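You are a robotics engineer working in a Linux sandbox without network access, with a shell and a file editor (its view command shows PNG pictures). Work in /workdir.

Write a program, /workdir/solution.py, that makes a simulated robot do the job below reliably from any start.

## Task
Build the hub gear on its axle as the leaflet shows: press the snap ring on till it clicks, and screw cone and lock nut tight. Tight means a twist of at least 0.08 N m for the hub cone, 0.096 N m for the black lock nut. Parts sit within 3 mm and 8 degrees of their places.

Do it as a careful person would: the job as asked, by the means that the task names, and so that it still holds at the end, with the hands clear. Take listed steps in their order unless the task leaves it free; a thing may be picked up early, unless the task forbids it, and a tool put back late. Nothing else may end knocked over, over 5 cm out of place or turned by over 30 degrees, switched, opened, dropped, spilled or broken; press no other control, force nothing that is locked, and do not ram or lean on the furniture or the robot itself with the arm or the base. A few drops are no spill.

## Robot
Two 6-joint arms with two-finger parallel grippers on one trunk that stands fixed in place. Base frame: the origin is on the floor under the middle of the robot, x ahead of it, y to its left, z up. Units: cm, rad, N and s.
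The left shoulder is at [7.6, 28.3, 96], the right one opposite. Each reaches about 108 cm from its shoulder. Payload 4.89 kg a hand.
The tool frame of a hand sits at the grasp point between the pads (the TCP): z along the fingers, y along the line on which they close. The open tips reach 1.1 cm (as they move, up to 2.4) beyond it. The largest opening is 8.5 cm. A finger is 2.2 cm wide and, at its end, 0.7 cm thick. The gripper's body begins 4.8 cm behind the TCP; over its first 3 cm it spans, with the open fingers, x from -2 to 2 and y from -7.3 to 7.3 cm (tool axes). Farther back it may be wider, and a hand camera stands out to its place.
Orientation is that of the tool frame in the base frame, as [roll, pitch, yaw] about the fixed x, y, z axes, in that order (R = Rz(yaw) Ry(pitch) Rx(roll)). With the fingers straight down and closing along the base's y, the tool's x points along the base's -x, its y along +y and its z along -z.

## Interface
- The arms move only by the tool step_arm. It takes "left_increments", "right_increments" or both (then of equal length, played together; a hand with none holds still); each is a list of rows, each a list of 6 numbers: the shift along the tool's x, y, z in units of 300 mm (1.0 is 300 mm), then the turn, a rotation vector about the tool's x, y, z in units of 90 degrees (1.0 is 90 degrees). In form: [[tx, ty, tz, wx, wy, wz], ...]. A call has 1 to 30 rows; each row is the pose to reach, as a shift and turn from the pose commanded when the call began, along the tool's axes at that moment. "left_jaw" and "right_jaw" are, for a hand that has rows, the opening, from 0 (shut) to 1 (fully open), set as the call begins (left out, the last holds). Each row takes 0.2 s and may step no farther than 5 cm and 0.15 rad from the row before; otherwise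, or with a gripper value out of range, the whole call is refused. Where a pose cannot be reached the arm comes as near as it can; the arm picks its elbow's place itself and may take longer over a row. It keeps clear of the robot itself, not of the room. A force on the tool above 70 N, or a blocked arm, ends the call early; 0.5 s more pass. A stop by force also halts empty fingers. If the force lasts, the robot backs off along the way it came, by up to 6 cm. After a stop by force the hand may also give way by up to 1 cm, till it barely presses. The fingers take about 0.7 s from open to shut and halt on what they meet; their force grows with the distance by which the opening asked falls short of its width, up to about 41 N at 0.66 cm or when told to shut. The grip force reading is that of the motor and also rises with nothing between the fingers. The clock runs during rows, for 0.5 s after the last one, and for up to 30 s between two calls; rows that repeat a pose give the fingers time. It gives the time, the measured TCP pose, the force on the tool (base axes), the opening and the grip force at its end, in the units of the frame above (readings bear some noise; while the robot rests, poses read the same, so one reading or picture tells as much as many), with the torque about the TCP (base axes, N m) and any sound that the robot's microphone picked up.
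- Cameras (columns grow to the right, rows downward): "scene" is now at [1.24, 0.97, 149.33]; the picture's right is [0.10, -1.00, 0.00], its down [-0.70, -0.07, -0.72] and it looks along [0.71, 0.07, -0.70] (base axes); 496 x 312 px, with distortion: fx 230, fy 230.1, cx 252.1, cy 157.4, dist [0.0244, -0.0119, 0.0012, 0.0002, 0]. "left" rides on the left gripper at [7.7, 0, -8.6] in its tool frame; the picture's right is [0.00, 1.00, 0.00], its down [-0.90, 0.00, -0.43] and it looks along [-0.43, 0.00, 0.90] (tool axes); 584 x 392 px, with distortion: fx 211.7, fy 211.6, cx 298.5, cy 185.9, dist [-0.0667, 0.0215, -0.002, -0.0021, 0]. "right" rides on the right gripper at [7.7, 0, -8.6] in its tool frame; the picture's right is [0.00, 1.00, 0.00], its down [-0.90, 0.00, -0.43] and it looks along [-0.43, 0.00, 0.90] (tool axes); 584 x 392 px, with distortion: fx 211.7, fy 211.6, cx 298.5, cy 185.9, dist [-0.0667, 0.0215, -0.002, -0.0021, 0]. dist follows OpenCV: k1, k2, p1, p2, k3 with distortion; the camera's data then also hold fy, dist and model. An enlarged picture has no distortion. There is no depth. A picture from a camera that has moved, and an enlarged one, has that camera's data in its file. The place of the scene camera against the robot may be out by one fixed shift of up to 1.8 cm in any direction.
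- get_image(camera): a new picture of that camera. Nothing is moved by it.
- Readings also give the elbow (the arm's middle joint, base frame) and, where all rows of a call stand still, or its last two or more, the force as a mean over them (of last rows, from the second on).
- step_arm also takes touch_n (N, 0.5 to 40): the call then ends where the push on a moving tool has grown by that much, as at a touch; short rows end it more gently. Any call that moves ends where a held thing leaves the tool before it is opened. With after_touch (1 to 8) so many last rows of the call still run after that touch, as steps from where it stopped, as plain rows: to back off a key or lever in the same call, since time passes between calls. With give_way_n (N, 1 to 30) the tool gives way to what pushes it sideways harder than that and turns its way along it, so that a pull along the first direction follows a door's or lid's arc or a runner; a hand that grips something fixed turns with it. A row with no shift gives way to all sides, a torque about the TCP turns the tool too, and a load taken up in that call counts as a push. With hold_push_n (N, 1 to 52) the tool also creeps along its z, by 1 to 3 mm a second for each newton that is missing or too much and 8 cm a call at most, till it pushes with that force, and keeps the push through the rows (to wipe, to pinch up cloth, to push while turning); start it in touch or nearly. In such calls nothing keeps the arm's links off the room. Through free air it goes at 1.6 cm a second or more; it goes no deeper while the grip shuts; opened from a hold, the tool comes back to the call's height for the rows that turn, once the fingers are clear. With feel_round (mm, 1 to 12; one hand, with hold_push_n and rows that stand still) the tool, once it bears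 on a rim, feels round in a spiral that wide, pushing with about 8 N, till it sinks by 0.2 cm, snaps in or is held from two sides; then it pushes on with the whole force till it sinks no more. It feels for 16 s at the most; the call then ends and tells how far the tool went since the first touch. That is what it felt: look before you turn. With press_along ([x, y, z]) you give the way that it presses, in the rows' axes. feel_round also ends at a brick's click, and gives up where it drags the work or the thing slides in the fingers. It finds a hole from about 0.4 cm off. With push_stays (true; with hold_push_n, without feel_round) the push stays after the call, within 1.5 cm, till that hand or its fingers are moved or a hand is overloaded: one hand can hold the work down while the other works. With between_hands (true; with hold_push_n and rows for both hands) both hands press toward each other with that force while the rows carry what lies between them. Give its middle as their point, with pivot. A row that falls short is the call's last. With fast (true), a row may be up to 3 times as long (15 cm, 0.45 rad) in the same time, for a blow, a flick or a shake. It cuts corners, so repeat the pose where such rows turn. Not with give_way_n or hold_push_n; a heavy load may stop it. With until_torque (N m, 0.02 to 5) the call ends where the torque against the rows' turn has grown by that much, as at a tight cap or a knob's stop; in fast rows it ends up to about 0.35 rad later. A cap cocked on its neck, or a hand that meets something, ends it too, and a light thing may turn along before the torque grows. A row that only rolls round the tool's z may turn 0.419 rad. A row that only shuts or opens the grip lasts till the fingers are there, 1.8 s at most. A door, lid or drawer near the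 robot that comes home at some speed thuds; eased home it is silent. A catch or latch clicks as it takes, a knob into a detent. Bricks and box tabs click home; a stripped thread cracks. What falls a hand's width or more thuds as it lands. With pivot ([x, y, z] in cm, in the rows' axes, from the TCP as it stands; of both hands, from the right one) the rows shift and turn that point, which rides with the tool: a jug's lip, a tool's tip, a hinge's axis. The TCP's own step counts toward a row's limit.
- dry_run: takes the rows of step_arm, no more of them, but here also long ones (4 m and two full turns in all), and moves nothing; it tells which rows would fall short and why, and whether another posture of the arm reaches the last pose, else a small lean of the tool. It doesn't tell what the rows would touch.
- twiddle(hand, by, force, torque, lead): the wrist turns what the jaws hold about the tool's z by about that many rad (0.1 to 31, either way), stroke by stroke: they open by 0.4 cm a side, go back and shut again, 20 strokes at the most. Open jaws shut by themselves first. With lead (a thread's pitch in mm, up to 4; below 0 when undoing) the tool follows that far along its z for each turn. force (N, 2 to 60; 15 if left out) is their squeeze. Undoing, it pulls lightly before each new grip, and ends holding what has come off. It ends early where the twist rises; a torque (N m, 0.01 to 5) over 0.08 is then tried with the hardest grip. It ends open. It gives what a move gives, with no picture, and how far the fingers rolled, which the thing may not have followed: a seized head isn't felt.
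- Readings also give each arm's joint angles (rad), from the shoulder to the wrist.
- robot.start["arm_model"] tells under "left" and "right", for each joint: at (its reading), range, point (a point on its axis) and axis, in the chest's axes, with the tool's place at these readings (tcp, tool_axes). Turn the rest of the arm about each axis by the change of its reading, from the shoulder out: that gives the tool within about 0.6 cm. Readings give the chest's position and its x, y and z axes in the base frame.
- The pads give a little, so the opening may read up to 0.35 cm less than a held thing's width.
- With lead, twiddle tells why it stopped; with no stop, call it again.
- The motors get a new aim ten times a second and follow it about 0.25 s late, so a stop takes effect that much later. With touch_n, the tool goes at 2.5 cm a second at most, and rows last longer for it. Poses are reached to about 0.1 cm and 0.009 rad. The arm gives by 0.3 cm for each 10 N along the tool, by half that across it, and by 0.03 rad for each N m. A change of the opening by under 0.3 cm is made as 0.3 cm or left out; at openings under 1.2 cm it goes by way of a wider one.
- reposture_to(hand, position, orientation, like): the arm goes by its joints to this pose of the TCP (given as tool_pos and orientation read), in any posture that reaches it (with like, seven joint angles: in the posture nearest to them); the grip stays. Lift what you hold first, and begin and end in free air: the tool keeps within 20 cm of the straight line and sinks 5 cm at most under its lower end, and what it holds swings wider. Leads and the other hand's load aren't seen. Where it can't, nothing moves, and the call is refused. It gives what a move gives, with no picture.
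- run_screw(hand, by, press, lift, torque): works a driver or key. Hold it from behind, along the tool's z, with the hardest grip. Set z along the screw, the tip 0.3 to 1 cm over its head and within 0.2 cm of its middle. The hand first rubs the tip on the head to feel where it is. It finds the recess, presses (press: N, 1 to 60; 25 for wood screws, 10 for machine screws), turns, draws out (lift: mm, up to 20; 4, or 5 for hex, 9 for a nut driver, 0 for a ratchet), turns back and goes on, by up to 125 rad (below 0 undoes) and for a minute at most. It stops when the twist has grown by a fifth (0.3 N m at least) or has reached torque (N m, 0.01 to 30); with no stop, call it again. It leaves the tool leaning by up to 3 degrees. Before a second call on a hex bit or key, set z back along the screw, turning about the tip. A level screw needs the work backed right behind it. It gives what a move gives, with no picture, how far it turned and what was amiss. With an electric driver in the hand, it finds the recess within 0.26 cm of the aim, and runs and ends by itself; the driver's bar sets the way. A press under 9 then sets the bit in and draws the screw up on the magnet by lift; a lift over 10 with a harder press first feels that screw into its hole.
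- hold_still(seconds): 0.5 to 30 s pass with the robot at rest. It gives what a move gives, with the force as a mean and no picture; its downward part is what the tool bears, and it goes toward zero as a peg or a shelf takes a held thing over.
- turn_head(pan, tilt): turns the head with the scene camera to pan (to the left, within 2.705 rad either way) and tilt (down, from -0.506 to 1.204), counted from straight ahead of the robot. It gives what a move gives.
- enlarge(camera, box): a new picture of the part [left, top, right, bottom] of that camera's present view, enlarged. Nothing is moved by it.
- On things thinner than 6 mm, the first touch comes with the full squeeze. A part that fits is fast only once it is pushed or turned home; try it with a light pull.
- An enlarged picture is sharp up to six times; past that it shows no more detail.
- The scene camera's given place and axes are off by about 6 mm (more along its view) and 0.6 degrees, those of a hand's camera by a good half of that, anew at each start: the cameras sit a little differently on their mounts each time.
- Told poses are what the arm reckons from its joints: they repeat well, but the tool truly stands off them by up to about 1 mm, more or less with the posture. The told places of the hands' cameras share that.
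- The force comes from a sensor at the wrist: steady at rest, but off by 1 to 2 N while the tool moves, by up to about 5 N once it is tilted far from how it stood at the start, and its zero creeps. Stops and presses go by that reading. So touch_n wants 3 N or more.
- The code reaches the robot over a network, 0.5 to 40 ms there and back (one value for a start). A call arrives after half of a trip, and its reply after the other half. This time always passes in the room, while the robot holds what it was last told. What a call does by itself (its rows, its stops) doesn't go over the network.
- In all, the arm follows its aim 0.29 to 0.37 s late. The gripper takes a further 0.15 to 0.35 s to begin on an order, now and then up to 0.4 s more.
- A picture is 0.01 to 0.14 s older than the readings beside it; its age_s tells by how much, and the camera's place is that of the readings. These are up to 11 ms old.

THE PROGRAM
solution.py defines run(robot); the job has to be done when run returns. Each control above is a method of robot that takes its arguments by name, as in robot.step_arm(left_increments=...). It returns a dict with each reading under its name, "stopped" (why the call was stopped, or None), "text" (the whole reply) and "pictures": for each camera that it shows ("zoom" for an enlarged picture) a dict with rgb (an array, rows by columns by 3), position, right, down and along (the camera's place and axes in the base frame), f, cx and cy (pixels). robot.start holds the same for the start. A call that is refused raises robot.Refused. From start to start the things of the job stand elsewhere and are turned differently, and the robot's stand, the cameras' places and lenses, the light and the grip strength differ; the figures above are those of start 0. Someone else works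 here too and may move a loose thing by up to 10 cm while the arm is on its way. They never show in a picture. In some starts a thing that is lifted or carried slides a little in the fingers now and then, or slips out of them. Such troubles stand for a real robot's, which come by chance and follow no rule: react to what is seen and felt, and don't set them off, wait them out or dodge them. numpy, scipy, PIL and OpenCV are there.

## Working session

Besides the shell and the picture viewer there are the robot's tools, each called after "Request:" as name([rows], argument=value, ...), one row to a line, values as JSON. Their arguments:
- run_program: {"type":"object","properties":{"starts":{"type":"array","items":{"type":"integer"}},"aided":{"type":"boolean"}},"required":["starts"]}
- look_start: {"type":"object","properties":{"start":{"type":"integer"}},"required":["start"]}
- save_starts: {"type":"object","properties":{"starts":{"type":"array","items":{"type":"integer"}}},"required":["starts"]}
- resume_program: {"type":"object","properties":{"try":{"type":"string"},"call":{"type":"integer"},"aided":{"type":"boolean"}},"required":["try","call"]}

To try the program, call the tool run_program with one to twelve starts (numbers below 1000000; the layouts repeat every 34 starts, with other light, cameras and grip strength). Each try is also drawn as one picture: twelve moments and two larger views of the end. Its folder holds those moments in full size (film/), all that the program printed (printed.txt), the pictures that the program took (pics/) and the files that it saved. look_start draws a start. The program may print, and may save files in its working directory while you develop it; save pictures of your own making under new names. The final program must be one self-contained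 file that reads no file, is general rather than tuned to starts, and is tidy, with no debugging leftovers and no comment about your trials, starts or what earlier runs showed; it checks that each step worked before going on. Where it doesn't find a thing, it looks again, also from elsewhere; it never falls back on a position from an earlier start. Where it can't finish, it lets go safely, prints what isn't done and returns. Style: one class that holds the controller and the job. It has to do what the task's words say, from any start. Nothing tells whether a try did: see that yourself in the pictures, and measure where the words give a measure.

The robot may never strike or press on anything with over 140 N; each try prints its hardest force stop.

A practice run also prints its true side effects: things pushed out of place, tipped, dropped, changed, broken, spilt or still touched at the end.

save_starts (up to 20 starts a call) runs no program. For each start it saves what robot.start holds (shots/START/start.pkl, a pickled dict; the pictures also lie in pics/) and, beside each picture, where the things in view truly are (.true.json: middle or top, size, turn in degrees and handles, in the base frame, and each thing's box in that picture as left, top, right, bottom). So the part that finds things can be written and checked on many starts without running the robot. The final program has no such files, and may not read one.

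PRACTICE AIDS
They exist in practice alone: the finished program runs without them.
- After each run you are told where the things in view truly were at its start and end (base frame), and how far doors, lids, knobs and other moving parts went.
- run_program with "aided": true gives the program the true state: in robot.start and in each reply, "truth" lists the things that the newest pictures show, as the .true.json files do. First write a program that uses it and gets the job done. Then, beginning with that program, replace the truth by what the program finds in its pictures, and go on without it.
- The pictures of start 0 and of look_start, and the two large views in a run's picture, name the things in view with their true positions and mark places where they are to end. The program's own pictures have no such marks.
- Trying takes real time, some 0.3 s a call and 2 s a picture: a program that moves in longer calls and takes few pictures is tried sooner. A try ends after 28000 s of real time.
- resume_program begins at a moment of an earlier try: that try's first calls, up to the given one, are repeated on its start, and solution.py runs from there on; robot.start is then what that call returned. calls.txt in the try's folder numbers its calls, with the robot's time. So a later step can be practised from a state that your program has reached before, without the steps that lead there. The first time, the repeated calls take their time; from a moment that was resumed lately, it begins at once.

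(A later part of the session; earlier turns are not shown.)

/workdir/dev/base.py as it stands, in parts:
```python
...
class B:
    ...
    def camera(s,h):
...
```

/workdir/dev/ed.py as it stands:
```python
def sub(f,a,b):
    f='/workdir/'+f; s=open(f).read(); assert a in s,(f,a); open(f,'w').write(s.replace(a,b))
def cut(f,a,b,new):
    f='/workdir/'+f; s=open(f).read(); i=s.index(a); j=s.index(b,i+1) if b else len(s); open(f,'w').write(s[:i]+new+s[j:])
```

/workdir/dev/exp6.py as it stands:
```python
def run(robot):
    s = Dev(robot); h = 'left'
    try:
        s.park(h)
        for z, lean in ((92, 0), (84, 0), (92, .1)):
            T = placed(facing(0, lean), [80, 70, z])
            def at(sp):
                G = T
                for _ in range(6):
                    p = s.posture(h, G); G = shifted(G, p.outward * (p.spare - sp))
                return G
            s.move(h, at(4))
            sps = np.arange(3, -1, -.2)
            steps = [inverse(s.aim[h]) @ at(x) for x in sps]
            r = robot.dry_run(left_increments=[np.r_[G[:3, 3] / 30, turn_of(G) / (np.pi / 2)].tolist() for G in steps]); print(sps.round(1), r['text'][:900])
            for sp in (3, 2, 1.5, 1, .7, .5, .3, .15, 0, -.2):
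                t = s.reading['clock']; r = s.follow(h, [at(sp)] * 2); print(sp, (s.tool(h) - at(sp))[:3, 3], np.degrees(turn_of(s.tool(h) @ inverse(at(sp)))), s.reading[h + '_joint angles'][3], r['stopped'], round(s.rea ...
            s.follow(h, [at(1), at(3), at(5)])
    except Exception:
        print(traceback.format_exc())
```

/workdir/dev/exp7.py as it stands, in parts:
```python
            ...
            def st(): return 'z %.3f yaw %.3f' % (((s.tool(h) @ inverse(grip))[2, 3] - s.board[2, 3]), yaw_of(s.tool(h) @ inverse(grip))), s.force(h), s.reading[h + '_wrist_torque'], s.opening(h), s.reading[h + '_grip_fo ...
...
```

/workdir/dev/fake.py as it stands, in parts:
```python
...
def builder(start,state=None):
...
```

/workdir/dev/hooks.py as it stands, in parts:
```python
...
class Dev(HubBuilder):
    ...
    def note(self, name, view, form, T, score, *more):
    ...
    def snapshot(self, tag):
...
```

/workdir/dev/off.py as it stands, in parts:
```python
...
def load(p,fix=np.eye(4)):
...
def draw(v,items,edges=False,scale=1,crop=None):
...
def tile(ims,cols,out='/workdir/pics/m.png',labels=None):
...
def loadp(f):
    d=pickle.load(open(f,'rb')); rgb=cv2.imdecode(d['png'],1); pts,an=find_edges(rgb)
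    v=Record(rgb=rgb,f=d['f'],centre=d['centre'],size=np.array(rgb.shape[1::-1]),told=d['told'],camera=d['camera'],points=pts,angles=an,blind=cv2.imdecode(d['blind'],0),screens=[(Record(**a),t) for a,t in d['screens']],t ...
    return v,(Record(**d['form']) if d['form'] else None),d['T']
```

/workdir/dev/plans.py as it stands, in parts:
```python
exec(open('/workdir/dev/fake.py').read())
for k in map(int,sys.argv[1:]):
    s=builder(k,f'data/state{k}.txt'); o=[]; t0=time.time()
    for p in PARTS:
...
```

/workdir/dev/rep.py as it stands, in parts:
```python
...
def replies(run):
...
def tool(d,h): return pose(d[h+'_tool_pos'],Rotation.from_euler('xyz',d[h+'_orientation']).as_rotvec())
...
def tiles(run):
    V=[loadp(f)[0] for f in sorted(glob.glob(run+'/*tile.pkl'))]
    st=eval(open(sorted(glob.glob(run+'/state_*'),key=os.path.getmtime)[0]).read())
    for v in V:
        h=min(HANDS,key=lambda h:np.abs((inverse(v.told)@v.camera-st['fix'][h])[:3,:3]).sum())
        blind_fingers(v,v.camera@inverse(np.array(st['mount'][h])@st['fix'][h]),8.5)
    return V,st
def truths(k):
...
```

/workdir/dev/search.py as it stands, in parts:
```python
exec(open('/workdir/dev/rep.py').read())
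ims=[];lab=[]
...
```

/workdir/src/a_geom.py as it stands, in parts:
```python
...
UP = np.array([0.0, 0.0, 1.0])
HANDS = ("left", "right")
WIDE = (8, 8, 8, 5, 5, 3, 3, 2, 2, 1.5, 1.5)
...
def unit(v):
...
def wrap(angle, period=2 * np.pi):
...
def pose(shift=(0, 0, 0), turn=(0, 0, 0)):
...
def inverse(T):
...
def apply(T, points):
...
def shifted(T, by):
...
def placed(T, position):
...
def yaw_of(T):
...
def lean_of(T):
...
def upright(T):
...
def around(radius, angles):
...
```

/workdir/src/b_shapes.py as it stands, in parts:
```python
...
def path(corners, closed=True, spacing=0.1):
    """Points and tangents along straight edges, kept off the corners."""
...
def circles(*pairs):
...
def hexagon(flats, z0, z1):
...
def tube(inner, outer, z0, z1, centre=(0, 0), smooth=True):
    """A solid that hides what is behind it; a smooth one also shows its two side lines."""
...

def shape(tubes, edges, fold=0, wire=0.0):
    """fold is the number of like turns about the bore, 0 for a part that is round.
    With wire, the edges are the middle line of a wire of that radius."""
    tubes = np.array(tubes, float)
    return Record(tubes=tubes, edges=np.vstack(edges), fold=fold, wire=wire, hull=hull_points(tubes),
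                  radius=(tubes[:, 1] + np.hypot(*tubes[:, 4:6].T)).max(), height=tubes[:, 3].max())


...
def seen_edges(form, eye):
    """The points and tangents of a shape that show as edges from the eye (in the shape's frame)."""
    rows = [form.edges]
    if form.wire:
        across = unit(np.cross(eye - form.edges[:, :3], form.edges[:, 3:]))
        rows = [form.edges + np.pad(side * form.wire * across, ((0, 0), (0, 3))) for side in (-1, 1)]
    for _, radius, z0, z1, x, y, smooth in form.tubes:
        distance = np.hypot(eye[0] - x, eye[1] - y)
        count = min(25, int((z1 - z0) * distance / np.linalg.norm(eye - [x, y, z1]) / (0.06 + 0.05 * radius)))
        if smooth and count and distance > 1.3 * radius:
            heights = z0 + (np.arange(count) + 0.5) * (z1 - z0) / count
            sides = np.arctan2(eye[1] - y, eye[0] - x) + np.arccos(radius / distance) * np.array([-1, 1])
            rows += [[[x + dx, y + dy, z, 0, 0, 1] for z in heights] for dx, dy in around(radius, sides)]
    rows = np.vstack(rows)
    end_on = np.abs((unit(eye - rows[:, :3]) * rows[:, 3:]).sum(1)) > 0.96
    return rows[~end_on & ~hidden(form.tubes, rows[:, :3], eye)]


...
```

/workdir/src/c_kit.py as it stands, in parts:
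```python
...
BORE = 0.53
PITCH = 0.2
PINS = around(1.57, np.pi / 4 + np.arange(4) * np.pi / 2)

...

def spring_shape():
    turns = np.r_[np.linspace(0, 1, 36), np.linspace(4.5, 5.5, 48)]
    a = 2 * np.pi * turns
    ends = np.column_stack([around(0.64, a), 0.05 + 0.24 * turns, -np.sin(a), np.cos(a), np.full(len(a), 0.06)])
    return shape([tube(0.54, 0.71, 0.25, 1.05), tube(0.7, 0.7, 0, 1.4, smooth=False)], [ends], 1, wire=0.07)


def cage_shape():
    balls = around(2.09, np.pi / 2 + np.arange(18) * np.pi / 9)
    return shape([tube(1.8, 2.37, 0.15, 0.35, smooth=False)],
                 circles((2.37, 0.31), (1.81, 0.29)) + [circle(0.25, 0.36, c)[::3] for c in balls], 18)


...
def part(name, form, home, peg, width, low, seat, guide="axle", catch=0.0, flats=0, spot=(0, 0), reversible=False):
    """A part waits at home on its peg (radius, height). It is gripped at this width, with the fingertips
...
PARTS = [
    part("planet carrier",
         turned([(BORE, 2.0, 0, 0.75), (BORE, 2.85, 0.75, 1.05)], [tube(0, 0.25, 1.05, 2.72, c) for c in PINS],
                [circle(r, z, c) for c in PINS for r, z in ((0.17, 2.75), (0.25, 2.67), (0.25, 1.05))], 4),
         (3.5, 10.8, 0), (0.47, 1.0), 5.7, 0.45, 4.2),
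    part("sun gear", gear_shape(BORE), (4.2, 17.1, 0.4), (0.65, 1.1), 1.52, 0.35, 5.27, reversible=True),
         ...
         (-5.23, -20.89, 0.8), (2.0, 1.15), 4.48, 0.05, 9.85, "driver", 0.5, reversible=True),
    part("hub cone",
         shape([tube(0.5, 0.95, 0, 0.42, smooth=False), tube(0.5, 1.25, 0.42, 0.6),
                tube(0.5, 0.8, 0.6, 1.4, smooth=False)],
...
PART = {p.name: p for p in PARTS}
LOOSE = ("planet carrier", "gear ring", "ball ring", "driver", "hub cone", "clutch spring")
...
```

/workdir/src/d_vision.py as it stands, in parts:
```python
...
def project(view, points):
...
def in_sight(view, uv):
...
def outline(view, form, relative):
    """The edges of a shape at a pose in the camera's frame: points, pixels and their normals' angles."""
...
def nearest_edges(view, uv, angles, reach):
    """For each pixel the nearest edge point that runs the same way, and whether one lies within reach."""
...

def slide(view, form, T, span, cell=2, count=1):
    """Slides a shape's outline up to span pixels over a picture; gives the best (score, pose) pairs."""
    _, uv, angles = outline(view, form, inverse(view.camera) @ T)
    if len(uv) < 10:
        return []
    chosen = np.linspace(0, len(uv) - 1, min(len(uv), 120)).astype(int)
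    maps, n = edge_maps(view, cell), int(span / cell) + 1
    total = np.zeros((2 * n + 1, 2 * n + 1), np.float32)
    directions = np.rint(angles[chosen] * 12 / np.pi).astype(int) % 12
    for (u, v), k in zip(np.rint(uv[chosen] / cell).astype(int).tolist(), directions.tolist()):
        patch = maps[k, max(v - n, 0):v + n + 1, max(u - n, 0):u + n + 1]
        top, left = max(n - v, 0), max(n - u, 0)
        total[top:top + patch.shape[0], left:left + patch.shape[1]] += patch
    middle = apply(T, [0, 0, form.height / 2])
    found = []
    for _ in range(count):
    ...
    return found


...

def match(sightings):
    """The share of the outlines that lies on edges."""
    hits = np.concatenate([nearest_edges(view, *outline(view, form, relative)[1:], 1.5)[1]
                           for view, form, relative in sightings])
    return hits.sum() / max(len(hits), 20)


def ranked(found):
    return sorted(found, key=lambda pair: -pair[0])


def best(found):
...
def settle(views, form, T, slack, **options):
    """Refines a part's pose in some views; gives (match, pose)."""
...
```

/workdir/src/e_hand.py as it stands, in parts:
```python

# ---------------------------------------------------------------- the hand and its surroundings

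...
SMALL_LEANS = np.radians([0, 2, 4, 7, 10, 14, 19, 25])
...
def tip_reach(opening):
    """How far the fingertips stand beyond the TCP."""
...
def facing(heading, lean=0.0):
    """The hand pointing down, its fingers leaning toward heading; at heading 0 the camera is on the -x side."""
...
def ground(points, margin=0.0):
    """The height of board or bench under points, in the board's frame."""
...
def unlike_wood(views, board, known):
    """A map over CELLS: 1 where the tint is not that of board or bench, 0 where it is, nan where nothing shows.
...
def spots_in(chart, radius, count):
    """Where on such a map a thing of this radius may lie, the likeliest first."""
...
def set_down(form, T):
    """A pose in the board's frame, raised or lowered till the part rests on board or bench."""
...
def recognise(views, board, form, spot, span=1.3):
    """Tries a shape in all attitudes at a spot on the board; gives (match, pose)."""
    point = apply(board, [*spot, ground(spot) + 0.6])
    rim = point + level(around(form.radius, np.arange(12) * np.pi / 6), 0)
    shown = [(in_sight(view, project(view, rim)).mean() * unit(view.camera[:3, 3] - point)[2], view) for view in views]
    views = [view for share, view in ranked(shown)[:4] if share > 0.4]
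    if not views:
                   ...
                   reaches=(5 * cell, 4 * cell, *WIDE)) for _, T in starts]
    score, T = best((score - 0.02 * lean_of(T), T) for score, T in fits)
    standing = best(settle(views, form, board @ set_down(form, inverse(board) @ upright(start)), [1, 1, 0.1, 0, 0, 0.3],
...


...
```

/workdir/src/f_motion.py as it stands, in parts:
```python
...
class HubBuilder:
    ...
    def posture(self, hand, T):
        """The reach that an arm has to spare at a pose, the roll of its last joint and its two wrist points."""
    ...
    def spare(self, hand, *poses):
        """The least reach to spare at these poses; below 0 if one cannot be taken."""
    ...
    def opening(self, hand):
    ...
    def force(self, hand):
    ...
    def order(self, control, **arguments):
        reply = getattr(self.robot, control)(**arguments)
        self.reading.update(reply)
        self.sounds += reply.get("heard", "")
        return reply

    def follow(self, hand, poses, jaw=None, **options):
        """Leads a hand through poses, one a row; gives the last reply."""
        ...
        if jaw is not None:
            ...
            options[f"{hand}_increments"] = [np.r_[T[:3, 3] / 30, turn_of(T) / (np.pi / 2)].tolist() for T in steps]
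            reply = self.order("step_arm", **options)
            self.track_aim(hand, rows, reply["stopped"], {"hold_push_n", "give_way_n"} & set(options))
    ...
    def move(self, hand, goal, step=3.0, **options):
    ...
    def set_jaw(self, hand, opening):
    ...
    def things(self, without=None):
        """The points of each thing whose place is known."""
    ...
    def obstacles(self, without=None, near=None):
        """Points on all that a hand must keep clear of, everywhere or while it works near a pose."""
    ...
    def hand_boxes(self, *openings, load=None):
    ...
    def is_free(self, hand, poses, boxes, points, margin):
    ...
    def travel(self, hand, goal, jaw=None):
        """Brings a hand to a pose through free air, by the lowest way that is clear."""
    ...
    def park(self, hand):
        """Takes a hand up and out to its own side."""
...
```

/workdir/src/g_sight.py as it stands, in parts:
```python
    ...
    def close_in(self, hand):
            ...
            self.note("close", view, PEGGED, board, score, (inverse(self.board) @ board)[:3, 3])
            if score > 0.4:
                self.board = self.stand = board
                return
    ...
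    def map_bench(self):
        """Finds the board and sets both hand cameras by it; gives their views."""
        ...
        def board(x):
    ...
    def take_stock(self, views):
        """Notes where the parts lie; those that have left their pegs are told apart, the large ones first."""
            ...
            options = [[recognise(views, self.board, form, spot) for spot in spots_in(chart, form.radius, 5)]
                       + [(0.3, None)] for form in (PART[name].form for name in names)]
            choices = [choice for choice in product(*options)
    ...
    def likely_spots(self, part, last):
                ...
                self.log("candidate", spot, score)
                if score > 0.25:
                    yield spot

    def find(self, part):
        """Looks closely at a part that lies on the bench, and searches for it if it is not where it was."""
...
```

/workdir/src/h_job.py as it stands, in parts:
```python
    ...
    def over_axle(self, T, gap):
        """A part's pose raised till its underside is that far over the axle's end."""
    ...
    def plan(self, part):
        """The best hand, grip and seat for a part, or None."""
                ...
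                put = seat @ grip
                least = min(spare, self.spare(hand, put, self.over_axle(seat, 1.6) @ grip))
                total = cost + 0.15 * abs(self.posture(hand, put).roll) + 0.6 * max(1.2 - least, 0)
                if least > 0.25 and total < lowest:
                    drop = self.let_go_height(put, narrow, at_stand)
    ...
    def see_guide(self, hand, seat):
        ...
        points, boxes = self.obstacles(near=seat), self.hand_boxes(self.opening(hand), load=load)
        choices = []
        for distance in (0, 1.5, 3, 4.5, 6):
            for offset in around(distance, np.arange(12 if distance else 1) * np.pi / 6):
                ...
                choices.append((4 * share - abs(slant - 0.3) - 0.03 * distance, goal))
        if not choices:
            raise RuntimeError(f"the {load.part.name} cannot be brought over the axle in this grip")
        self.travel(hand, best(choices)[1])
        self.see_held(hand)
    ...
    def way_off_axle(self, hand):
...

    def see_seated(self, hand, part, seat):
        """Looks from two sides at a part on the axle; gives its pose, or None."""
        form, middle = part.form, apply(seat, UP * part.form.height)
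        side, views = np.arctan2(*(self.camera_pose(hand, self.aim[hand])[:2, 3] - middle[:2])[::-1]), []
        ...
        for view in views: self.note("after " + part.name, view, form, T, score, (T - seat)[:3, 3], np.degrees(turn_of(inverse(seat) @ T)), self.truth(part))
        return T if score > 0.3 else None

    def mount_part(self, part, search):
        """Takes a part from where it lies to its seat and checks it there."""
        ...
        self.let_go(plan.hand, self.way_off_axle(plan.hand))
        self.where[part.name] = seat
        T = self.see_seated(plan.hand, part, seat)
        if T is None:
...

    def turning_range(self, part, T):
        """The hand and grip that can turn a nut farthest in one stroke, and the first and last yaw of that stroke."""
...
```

View /workdir/pics/m.png

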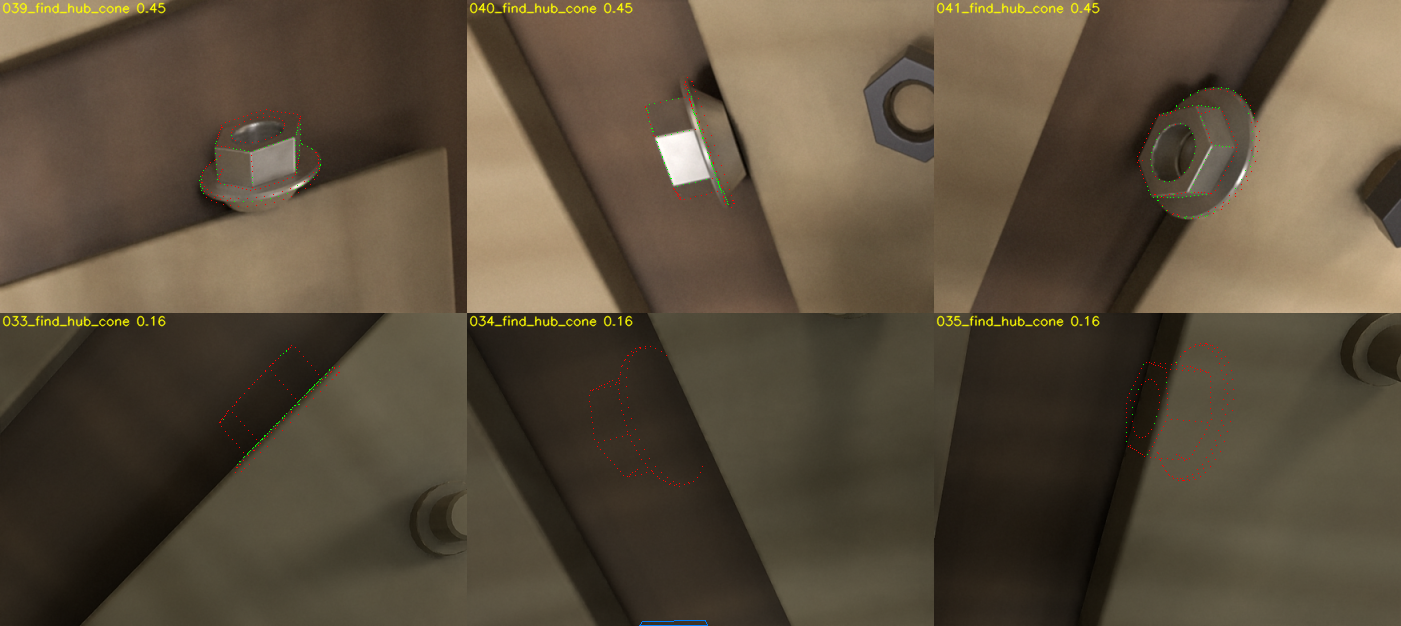

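```bash
cd /workdir; cat > dev/t.py <<'EOF'
exec(open('/workdir/dev/ed.py').read())
f='src/d_vision.py'
cut(f,'def match(sightings):','def ranked','''def match(sightings):
    """The share of the outlines that lies on edges."""
    matched = whole = 0.0
    for view, form, relative in sightings:
        _, uv, angles = outline(view, form, relative)
        matched += all_round(angles, nearest_edges(view, uv, angles, 1.5)[1])
        whole += all_round(angles, np.ones(len(angles)))
    return matched / max(whole, 20)


''')
sub(f,'def slide(view','''def all_round(angles, counts):
    """The sum of counts for edges at these angles, lessened as they run one way: a straight line counts nothing."""
    return np.sqrt(np.abs(counts.sum(-1) ** 2 - np.abs(counts @ np.exp(2j * angles)) ** 2))


def slide(view''')
sub(f,"total = np.zeros((2 * n + 1, 2 * n + 1), np.float32)","sums = np.zeros((12, 2 * n + 1, 2 * n + 1), np.float32)")
sub(f,"        total[top:top + patch.shape[0], left:left + patch.shape[1]] += patch\n","        sums[k, top:top + patch.shape[0], left:left + patch.shape[1]] += patch\n    total = all_round(np.arange(12) * np.pi / 12, np.maximum(sums, 0).transpose(1, 2, 0))\n")
EOF
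python3 dev/t.py; cat > dev/stock.py <<'EOF'
exec(open('/workdir/dev/fake.py').read())
for run in sys.argv[1:]:
    k=int(run.split('start')[1]); V,st=tiles(run); s=builder(k,sorted(glob.glob(run+'/state_*'),key=os.path.getmtime)[0]); o=[]; t=truths(k); t0=time.time()
    def log(_,name,score,x):
        e=''
        if x is not False and name in t: e=np.linalg.norm((apply(s.where[name],UP*PART[name].form.height/2)-t[name]['centre'])[:2]); e='' if e<.6 else ' ERR%.1f'%e
        o.append('%s %.2f'%(name.split()[-1][:4],score)+(' NONE' if x is False else ' t%.0f'%x[1]+(' '+str(x[0][:2].round(1)) if name=='hub cone' else ''))+e)
    s.log=log; s.take_stock(V); print(k,' | '.join(o),'%.0fs'%(time.time()-t0),flush=True)
    st['where']={a:b.tolist() for a,b in s.where.items()}; open(f'data/state{k}.txt','w').write(repr(st))
EOF
export OMP_NUM_THREADS=1 OPENBLAS_NUM_THREADS=1; (python3 dev/stock.py runs/013_start{0,1,2,3,4,6,7,8,9} > /tmp/a.txt 2>&1 & python3 dev/stock.py runs/015_start* > /tmp/b.txt 2>&1; wait); cat /tmp/a.txt /tmp/b.txt
```

```text
0 carr 0.68 t0 | ring 0.73 t0 | ring 0.64 t0 | driv 0.67 t23 | cone 0.76 t26 [-14.4 -13.6] | spri 0.77 t0 19s
1 carr 0.72 t0 | ring 0.81 t17 | ring 0.64 t0 | driv 0.77 t32 | cone 0.82 t0 [ -0.1 -25.9] | spri 0.71 t0 19s
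2 carr 0.65 t0 | ring 0.75 t4 | ring 0.59 t0 | driv 0.77 t24 | cone 0.87 t0 [ -7.1 -32.3] | spri 0.75 t0 18s
3 carr 0.61 t0 | ring 0.68 t0 | ring 0.66 t0 | driv 0.88 t0 | cone 0.76 t0 [  1.9 -25.2] | spri 0.75 t0 18s
4 carr 0.72 t0 | ring 0.83 t25 | ring 0.67 t0 | driv 0.87 t0 | cone 0.81 t0 [-11.5  -1.8] | spri 0.79 t0 21s
6 carr 0.65 t0 | ring 0.80 t0 | ring 0.62 t0 | driv 0.77 t0 | cone 0.69 t26 [-14.4 -30.8] | spri 0.30 NONE 25s
7 carr 0.58 t0 | ring 0.80 t0 | ring 0.65 t0 | driv 0.76 t0 | cone 0.76 t0 [-11.2 -33.7] | spri 0.82 t0 25s
8 carr 0.71 t0 | ring 0.84 t20 | ring 0.74 t0 | driv 0.86 t1 | cone 0.47 t87 [ -2.3 -32.2] | spri 0.71 t0 17s
9 carr 0.62 t0 | ring 0.88 t18 | ring 0.61 t0 | driv 0.90 t0 | cone 0.83 t0 [-10.3 -18.5] | spri 0.68 t0 24s
10 carr 0.72 t0 | ring 0.81 t15 | ring 0.69 t0 | driv 0.78 t0 | cone 0.80 t0 [ -2.3 -27.2] | spri 0.87 t6 19s
12 carr 0.69 t0 | ring 0.83 t0 | ring 0.69 t0 | driv 0.76 t34 | cone 0.44 t73 [ -9.8 -32.4] | spri 0.80 t7 18s
13 carr 0.72 t0 | ring 0.74 t10 | ring 0.67 t0 | driv 0.85 t0 | cone 0.87 t117 [ 11.6 -30.6] | spri 0.77 t0 16s
14 carr 0.61 t0 | ring 0.79 t0 | ring 0.75 t0 | driv 0.79 t0 | cone 0.63 t55 [-14.  -27.5] | spri 0.78 t0 16s
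15 carr 0.69 t0 | ring 0.73 t0 | ring 0.77 t0 | driv 0.78 t35 | cone 0.88 t0 [-10.9 -18.3] | spri 0.77 t0 23s
16 carr 0.74 t0 | ring 0.69 t0 | ring 0.65 t0 | driv 0.85 t0 | cone 0.75 t28 [  8.3 -28.2] | spri 0.79 t0 27s
17 carr 0.70 t3 | ring 0.82 t23 | ring 0.74 t0 | driv 0.89 t0 | cone 0.87 t0 [ -7.5 -32.3] | spri 0.72 t0 22s
18 carr 0.75 t0 | ring 0.71 t0 | ring 0.72 t6 | driv 0.88 t0 | cone 0.69 t27 [-14.4  -7. ] | spri 0.75 t0 23s
19 carr 0.65 t0 | ring 0.69 t0 | ring 0.72 t0 | driv 0.82 t0 | cone 0.93 t173 [ -0.  -31.1] | spri 0.80 t0 22s
5 carr 0.73 t0 | ring 0.81 t14 | ring 0.74 t0 | driv 0.88 t0 | cone 0.83 t0 [ 11.7 -27.6] | spri 0.80 t0 23s
```

```bash
cd /workdir; cat > dev/t.py <<'EOF'
exec(open('/workdir/dev/fake.py').read())
V,st=tiles('runs/013_start6'); s=builder(6,'data/state6.txt'); f=PART['clutch spring'].form
s.where.pop('hub cone')
chart=unlike_wood(V,s.board,s.things()); print(spots_in(chart,f.radius,5))
sc,T=recognise(V,s.board,f,np.array([8.5,26.8])); print(sc,inverse(s.board)@T)
ims=[draw(v,[(f,T)],crop=300) for v in V if in_sight(v,project(v,T[None,:3,3]))[0]]
for n in (39,40,41):
    v,form,T=loadp(glob.glob(f'runs/015_start12/0{n}_*')[0]); ims.append(draw(v,[(shape([tube(0,0,0,1)],circles((.75,0),(1.05,.42),(1.25,.42))),T)],crop=300))
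tile(ims,4)
EOF
python3 dev/t.py
```

```text
[array([-14.8 , -30.75]), array([ 8.9 , 26.85]), array([-14.35, -32.25]), array([-14.35, -29.25]), array([ 20.6, -23.1])]
0.22455916650268065 [[ 0.999 -0.039  0.     8.928]
 [ 0.039  0.999  0.    26.811]
 [ 0.     0.     1.    -1.261]
 [ 0.     0.     0.     1.   ]]
```

View /workdir/pics/m.png

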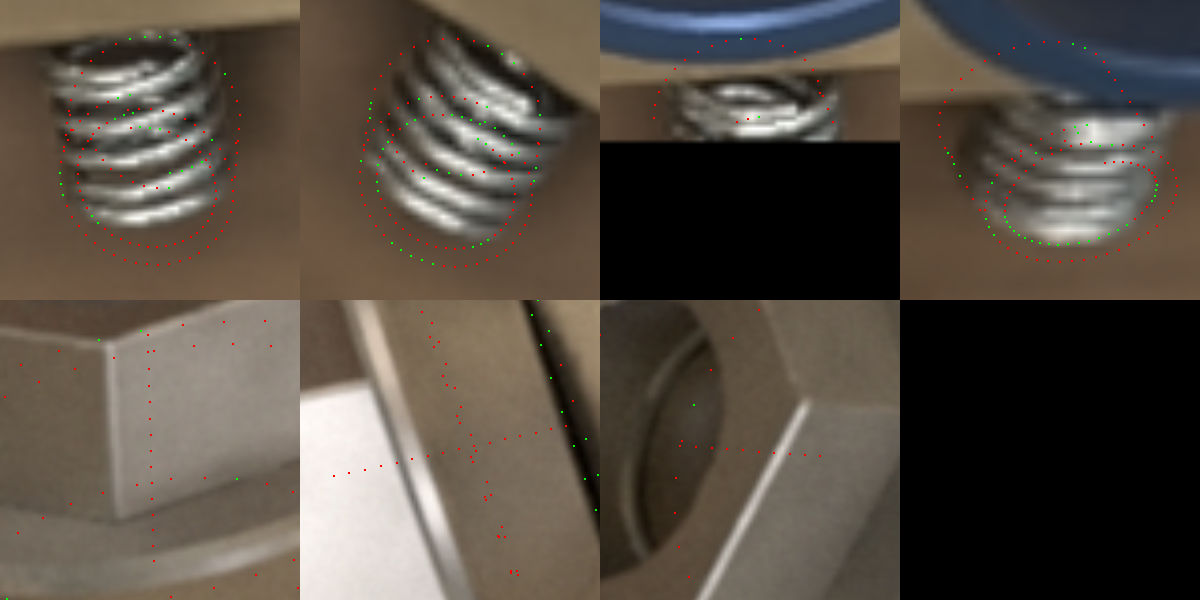

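```bash
cd /workdir; cat > dev/t.py <<'EOF'
exec(open('/workdir/dev/ed.py').read())
f='src/b_shapes.py'
sub(f,'def shape(tubes, edges, fold=0, wire=0.0):','def shape(tubes, edges, fold=0, wire=0.0, side_on=None):')
sub(f,'middle line of a wire of that radius."""','middle line of a wire of that radius.\n    side_on is the shape that stands in for this one where it is seen from the side."""')
sub(f,'wire=wire, hull','wire=wire, side_on=side_on, hull')
sub(f,'''    rows = [form.edges]
    if form.wire''','''    if form.side_on and abs(unit(eye)[2]) < 0.55:
        form = form.side_on
    rows = [form.edges]
    if form.wire''')
cut('src/c_kit.py','def spring_shape','def cage_shape','''def spring_shape():
    def coils(first, last, count):
        turns = np.linspace(first, last, count)
        a = 2 * np.pi * turns
        return np.column_stack([around(0.64, a), 0.05 + 0.24 * turns, -np.sin(a), np.cos(a), np.full(count, 0.06)])

    side_on = shape([tube(0, 0.6, 0.1, 1.3, smooth=False)], [coils(0, 5.5, 130)], 1, wire=0.06)
    return shape([tube(0.54, 0.71, 0.25, 1.05), tube(0.7, 0.7, 0, 1.4, smooth=False)],
                 [coils(0, 1, 36), coils(4.5, 5.5, 48)], 1, wire=0.07, side_on=side_on)


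''')
f='src/e_hand.py'
cut(f,'    score, T = best((score - 0.02 * lean_of(T), T) for score, T in fits)','# ------','''    score, T = max(fits, key=worth)
    standing = best(settle(views, form, board @ set_down(form, inverse(board) @ upright(start)), [1, 1, 0.1, 0, 0, 0.3],
                           reaches=(4 * cell, *WIDE)) for start in (T, hits[0][1]))
    return max((standing, (score - 0.04 - form.wire, T)), key=worth)


''')
sub(f,'''    point = apply(board, [*spot, ground(spot) + 0.6])
    rim''','''    def worth(found):
        shown = sum(len(outline(view, form, inverse(view.camera) @ found[1])[0]) for view in views)
        return (found[0] - 0.02 * lean_of(found[1])) * shown ** 0.35

    point = apply(board, [*spot, ground(spot) + 0.6])
    rim''')
sub(f,'''    shown = [(in_sight(view, project(view, rim)).mean() * unit(view.camera[:3, 3] - point)[2], view) for view in views]
    views = [view for share, view in ranked(shown)[:4] if share > 0.4]''','''    shares = [(in_sight(view, project(view, rim)).mean() * unit(view.camera[:3, 3] - point)[2], view) for view in views]
    views = [view for share, view in ranked(shares)[:4] if share > 0.4]''')
EOF
python3 dev/t.py; cat > dev/t.py <<'EOF'
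exec(open('/workdir/dev/fake.py').read())
V,st=tiles('runs/013_start6'); s=builder(6,'data/state6.txt'); f=PART['clutch spring'].form
sc,T=recognise(V,s.board,f,np.array([8.9,26.8])); print(sc,inverse(s.board)@T)
ims=[draw(v,[(f,T)],crop=300) for v in V if in_sight(v,project(v,T[None,:3,3]))[0]][:4]
ims+=[ims[0]*0]*(4-len(ims))
for n in (39,40,41):
    v,form,T=loadp(glob.glob(f'runs/015_start12/0{n}_*')[0]); ims.append(draw(v,[(shape([tube(1.3,1.3,0,1.4,smooth=False)],circles((.75,0),(1.05,.42),(1.25,.42))),T)],crop=300))
tile(ims,4)
EOF
python3 dev/t.py; sed -i "s/Record(\*\*a)/Record(**{'side_on':None,**a})/; s/Record(\*\*d\['form'\])/Record(**{'side_on':None,**d['form']})/" dev/off.py
```

```text
0.22546105758302937 [[-0.003 -0.033  0.999  7.948]
 [ 1.    -0.     0.003 26.78 ]
 [ 0.     0.999  0.033 -0.507]
 [ 0.     0.     0.     1.   ]]
```

View /workdir/pics/m.png

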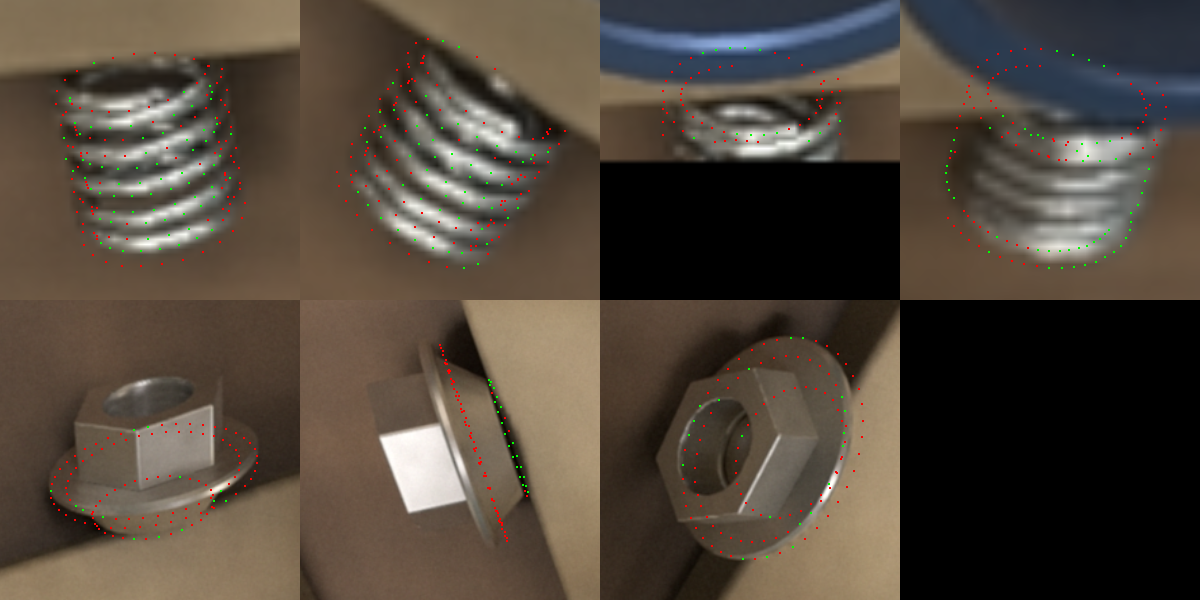

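```bash
cd /workdir; grep -h "out of reach" runs/015_start19/replies.txt | head -2; grep -h "out of reach" runs/015_start12/replies.txt | head -2; cat runs/015_start*/replies.txt | grep -v "^left\|^right_\|^right j\|^##\|^clock\|^chest\|^head\|times; it" | sed -E 's/[-0-9.]+/N/g' | sort | uniq -c | sort -rn | cut -c1-330 | head -20
cat > dev/t.py <<'EOF'
exec(open('/workdir/dev/rep.py').read())
R=replies('runs/015_start19'); h='right'
for a,b in zip(R[85:96],R[86:97]):
    if b['control']!='step_arm': continue
    r=np.array(b['args'][h+'_increments'][1]); step=pose(r[:3]*30,r[3:]*np.pi/2)
    print(b['n'],tool(b,h)[:3,3],(tool(a,h)@step)[:3,3],[o[:20] for o in b['other']])
EOF
python3 dev/t.py
```

```text
right hand out of reach, approached as far as the arm can: row 3 (row 3: joint 3 at its end (1 is at the shoulder); short by 0.8 cm and 0.0 rad)
right hand out of reach, approached as far as the arm can: row 3 (row 3: joint 3 at its end (1 is at the shoulder); short by 0.7 cm and 0.0 rad)
right hand out of reach, approached as far as the arm can: row 1 (row 1: joint 6 at its end (1 is at the shoulder); short by 0.3 cm and 0.087 rad)
right hand out of reach, approached as far as the arm can: row 1 (row 1: joint 6 at its end (1 is at the shoulder); short by 0.3 cm and 0.122 rad)
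     24 right hand out of reach, approached as far as the arm can: row N (row N: joint N at its end (N is at the shoulder); short by N cm and N rad)
     15 strokes: N
     15 fingers rolled: N
     12 stopped in row N (right hand): the force on the tool changed by as much as was asked; the commanded pose now lies on the row's line, as far along as the tool got
     12 stopped in row N (left hand): the force on the tool changed by as much as was asked; the commanded pose now lies on the row's line, as far along as the tool got
     10 taken
      4 stopped in row N (left hand): the torque grew by the amount asked; the commanded pose is now the measured one
      1 stopped in row N (right hand): the torque grew by the amount asked; the commanded pose is now the measured oneTraceback (most recent call last):
  File "/workdir/dev/t.py", line 6, in <module>
    print(b['n'],tool(b,h)[:3,3],(tool(a,h)@step)[:3,3],[o[:20] for o in b['other']])
                                  ~~~~^^^^^
  File "<string>", line 13, in tool
KeyError: 'right_tool_pos'
```

```bash
cd /workdir
cat > dev/t.py <<'EOF'
exec(open('/workdir/dev/ed.py').read())
f='src/c_kit.py'
cut(f,'         shape([tube(0.5, 0.95','         (-4.33','''         shape([tube(0.5, 0.75, 0, 0.5, smooth=False), tube(0.5, 0.9, 0.25, 0.55, smooth=False),
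                tube(0.5, 1.25, 0.48, 0.6, smooth=False), tube(0.5, 0.8, 0.52, 1.4, smooth=False)],
               [hexagon(1.59, 0.6, 1.38),
                *circles((1.22, 0.6), (1.25, 0.52), (1.04, 0.48), (0.75, 0), (0.53, 0), *2 * [(0.535, 1.39)])], 6),
''')
sub(f,'PITCH = 0.2\n','PITCH = 0.1\nTWIST = {"hub cone": 0.14, "lock nut": 0.16}\n')
sub('src/f_motion.py','''        reply = getattr(self.robot, control)(**arguments)
''','''        try:
            reply = getattr(self.robot, control)(**arguments)
        except self.robot.Refused as refusal:
            raise RuntimeError(f"the robot refused a move: {refusal}") from refusal
''')
f='src/g_sight.py'
sub(f,'[(0.3, None)]','[(0.2, None)]')
sub(f,'if score > 0.25:\n                    yield','if score > 0.18:\n                    yield')
sub(f,'if score > 0.4:\n                self.where[part.name]','if score > 0.35 - part.form.wire:\n                self.where[part.name]')
f='src/h_job.py'
sub(f,'''                least = min(spare, self.spare(hand, put, self.over_axle(seat, 1.6) @ grip))
                total = cost + 0.15 * abs(self.posture(hand, put).roll) + 0.6 * max(1.2 - least, 0)
''','''                least = self.spare(hand, put, self.over_axle(seat, 1.6) @ grip)
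                total = cost + 0.15 * abs(self.posture(hand, put).roll) + 0.3 * max(3.0 - least, 0)
''')
sub(f,'''        choices = []
        for distance in (0, 1.5''','''        if self.spare(hand, above, seat @ inverse(load.pose)) < 0:
            raise RuntimeError(f"the {load.part.name} cannot be brought over the axle in this grip")
        choices = [(-9.0, above)]
        for distance in (0, 1.5''')
sub(f,'''        if not choices:
            raise RuntimeError(f"the {load.part.name} cannot be brought over the axle in this grip")
        self.travel(hand, best''','''        self.travel(hand, best''')
cut(f,'    def turning_range',None,'''    def turning_pose(self, part):
        """The hand that can turn a nut on the axle, its pose at the start of a stroke and the stroke's angle."""
        nut = self.where[part.name]
        points, boxes = self.obstacles(part.name, nut), self.hand_boxes(part.width + 0.9)
        for lean in SMALL_LEANS:
            stroke, choices = np.pi if lean < 0.08 else np.pi / 3, []
            for hand, k in product(HANDS, range(6)):
                down = facing(yaw_of(nut) + k * np.pi / 3) @ pose([0, 0, -tip_reach(part.width)])
                tips = nut[:3, 3] + UP * (part.low + 0.08 + 0.8 * lean)
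                start = pose(tips, lean * np.cross(self.posture(hand, shifted(down, tips)).outward, UP)) @ down
                poses = [start @ pose(turn=UP * stroke * share) for share in np.linspace(0, 1, 13)]
                if (self.spare(hand, *poses, shifted(start, UP * 2.2)) > 0.15
                        and self.is_free(hand, poses, boxes, points, 0)):
                    choices.append((-abs(self.posture(hand, poses[6]).roll) - (hand in self.parked), (hand, start)))
            if choices:
                return (*best(choices)[1], stroke)
        raise RuntimeError(f"the {part.name} is out of reach")

    def screw(self, part):
        """Turns a nut down its thread, stroke by stroke, till it twice holds the twist."""
        hand, start, stroke = self.turning_pose(part)
        left = self.where[part.name][2, 3] - (self.stand @ part.seat)[2, 3]
        self.travel(hand, shifted(start, UP * 2.2), jaw=part.width + 1.0)
        turned, held = 0.0, 0
        while held < 2 and turned * PITCH / 2 / np.pi < left + 0.3:
            self.move(hand, shifted(start, -UP * min(turned * PITCH / 2 / np.pi, left))
                      @ pose(turn=UP * wrap(turned, np.pi / 3)), step=0.6)
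            reply = self.order("twiddle", hand=hand, by=stroke, lead=10 * PITCH, torque=TWIST[part.name])
            self.aim[hand], self.aim_weight[hand] = self.tool(hand), 1
            self.log("twiddled", turned, (self.tool(hand) - start)[:3, 3], wrap(yaw_of(inverse(start) @ self.tool(hand)) - turned - reply["fingers rolled"], np.pi / 3), self.force(hand), self.opening(hand))
            turned += reply["fingers rolled"]
            held = held + 1 if "twist" in (reply["stopped"] or "") else 0
            if reply["stopped"] and not held:
                break
        self.move(hand, shifted(self.aim[hand], UP * self.way_off_axle(hand)), step=0.6, jaw=part.width + 1.0)
        seat = pose([*self.where[part.name][:2, 3], (self.stand @ part.seat)[2, 3]],
                    UP * (yaw_of(self.where[part.name]) - turned))
        self.check_seated(hand, part, seat, 0.2)
        if held < 2:
            raise RuntimeError(f"the {part.name} is not tight")
''')
cut(f,'        self.where[part.name] = seat\n        T = self.see_seated','    # ---','''        self.check_seated(plan.hand, part, seat, 0.9 if part.name in TWIST else 0.28)

''')
sub(f,'''    def see_seated(self, hand, part, seat):
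        """Looks from two sides at a part on the axle; gives its pose, or None."""
''','''    def check_seated(self, hand, part, seat, play):
        """Looks from two sides whether a part sits level on the axle, at most by play above its seat."""
        self.where[part.name] = seat
''')
sub(f,'''        return T if score > 0.3 else None
''','''        if score < 0.3 - form.wire:
            self.where[part.name] = placed(seat, self.stand[:3, 3])
            raise RuntimeError(f"the {part.name} is not on the axle")
        self.where[part.name], miss = T, (T - seat)[:3, 3]
        if np.hypot(*miss[:2]) > 0.3 or miss[2] > play or lean_of(T) > 0.12:
            raise RuntimeError(f"the {part.name} does not sit right")
''')
EOF
python3 dev/t.py; cat > dev/exp7.py <<'EOF'

def run(robot):
    s = Dev(robot)
    try:
        views = s.map_bench()
        for v in views: s.note('tile', v, None, None, 0)
        s.take_stock(views); s.snapshot('stock')
        if abs(s.board[0, 3] - 90.6) < .5:
            try: s.find(PART['clutch spring'])
            except RuntimeError as e: s.log(e)
        for p in PARTS[-3:]:
            s.mount_part(p, p.name in LOOSE); s.built.append(p.name); s.snapshot(p.name)
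            if not p.flats: continue
            s.screw(p); s.snapshot('tight')
            h, start, _ = s.turning_pose(p)
            def st(): return yaw_of(inverse(start) @ s.tool(h)), s.force(h), s.reading[h + '_wrist_torque'][2], s.opening(h)
            s.travel(h, shifted(start, UP * 2.2), jaw=2.6); s.move(h, start, step=.6); s.log('before', *st()); s.set_jaw(h, 0); s.log('gripped', *st())
            limit = 1.5 if p.name == 'lock nut' or s.board[0, 3] < 78 else .13
            for k in range(1, 70):
                if abs(s.reading[h + '_wrist_torque'][2]) > limit or 'crack' in s.sounds: break
                s.follow(h, [start @ pose(turn=UP * .03 * k)] * 2); s.log('step', *st())
            s.set_jaw(h, 2.6); s.log('open', *st()); s.move(h, shifted(s.aim[h], UP * 3))
            if 'crack' in s.sounds: break
        s.park(h)
    except Exception:
        s.log(traceback.format_exc())
EOF
sed -i 's/    def __init__(self, robot):\n        self.lf/XX/' dev/hooks.py; dev/build.sh dev/exp7.py
```

```text
(no output)
```

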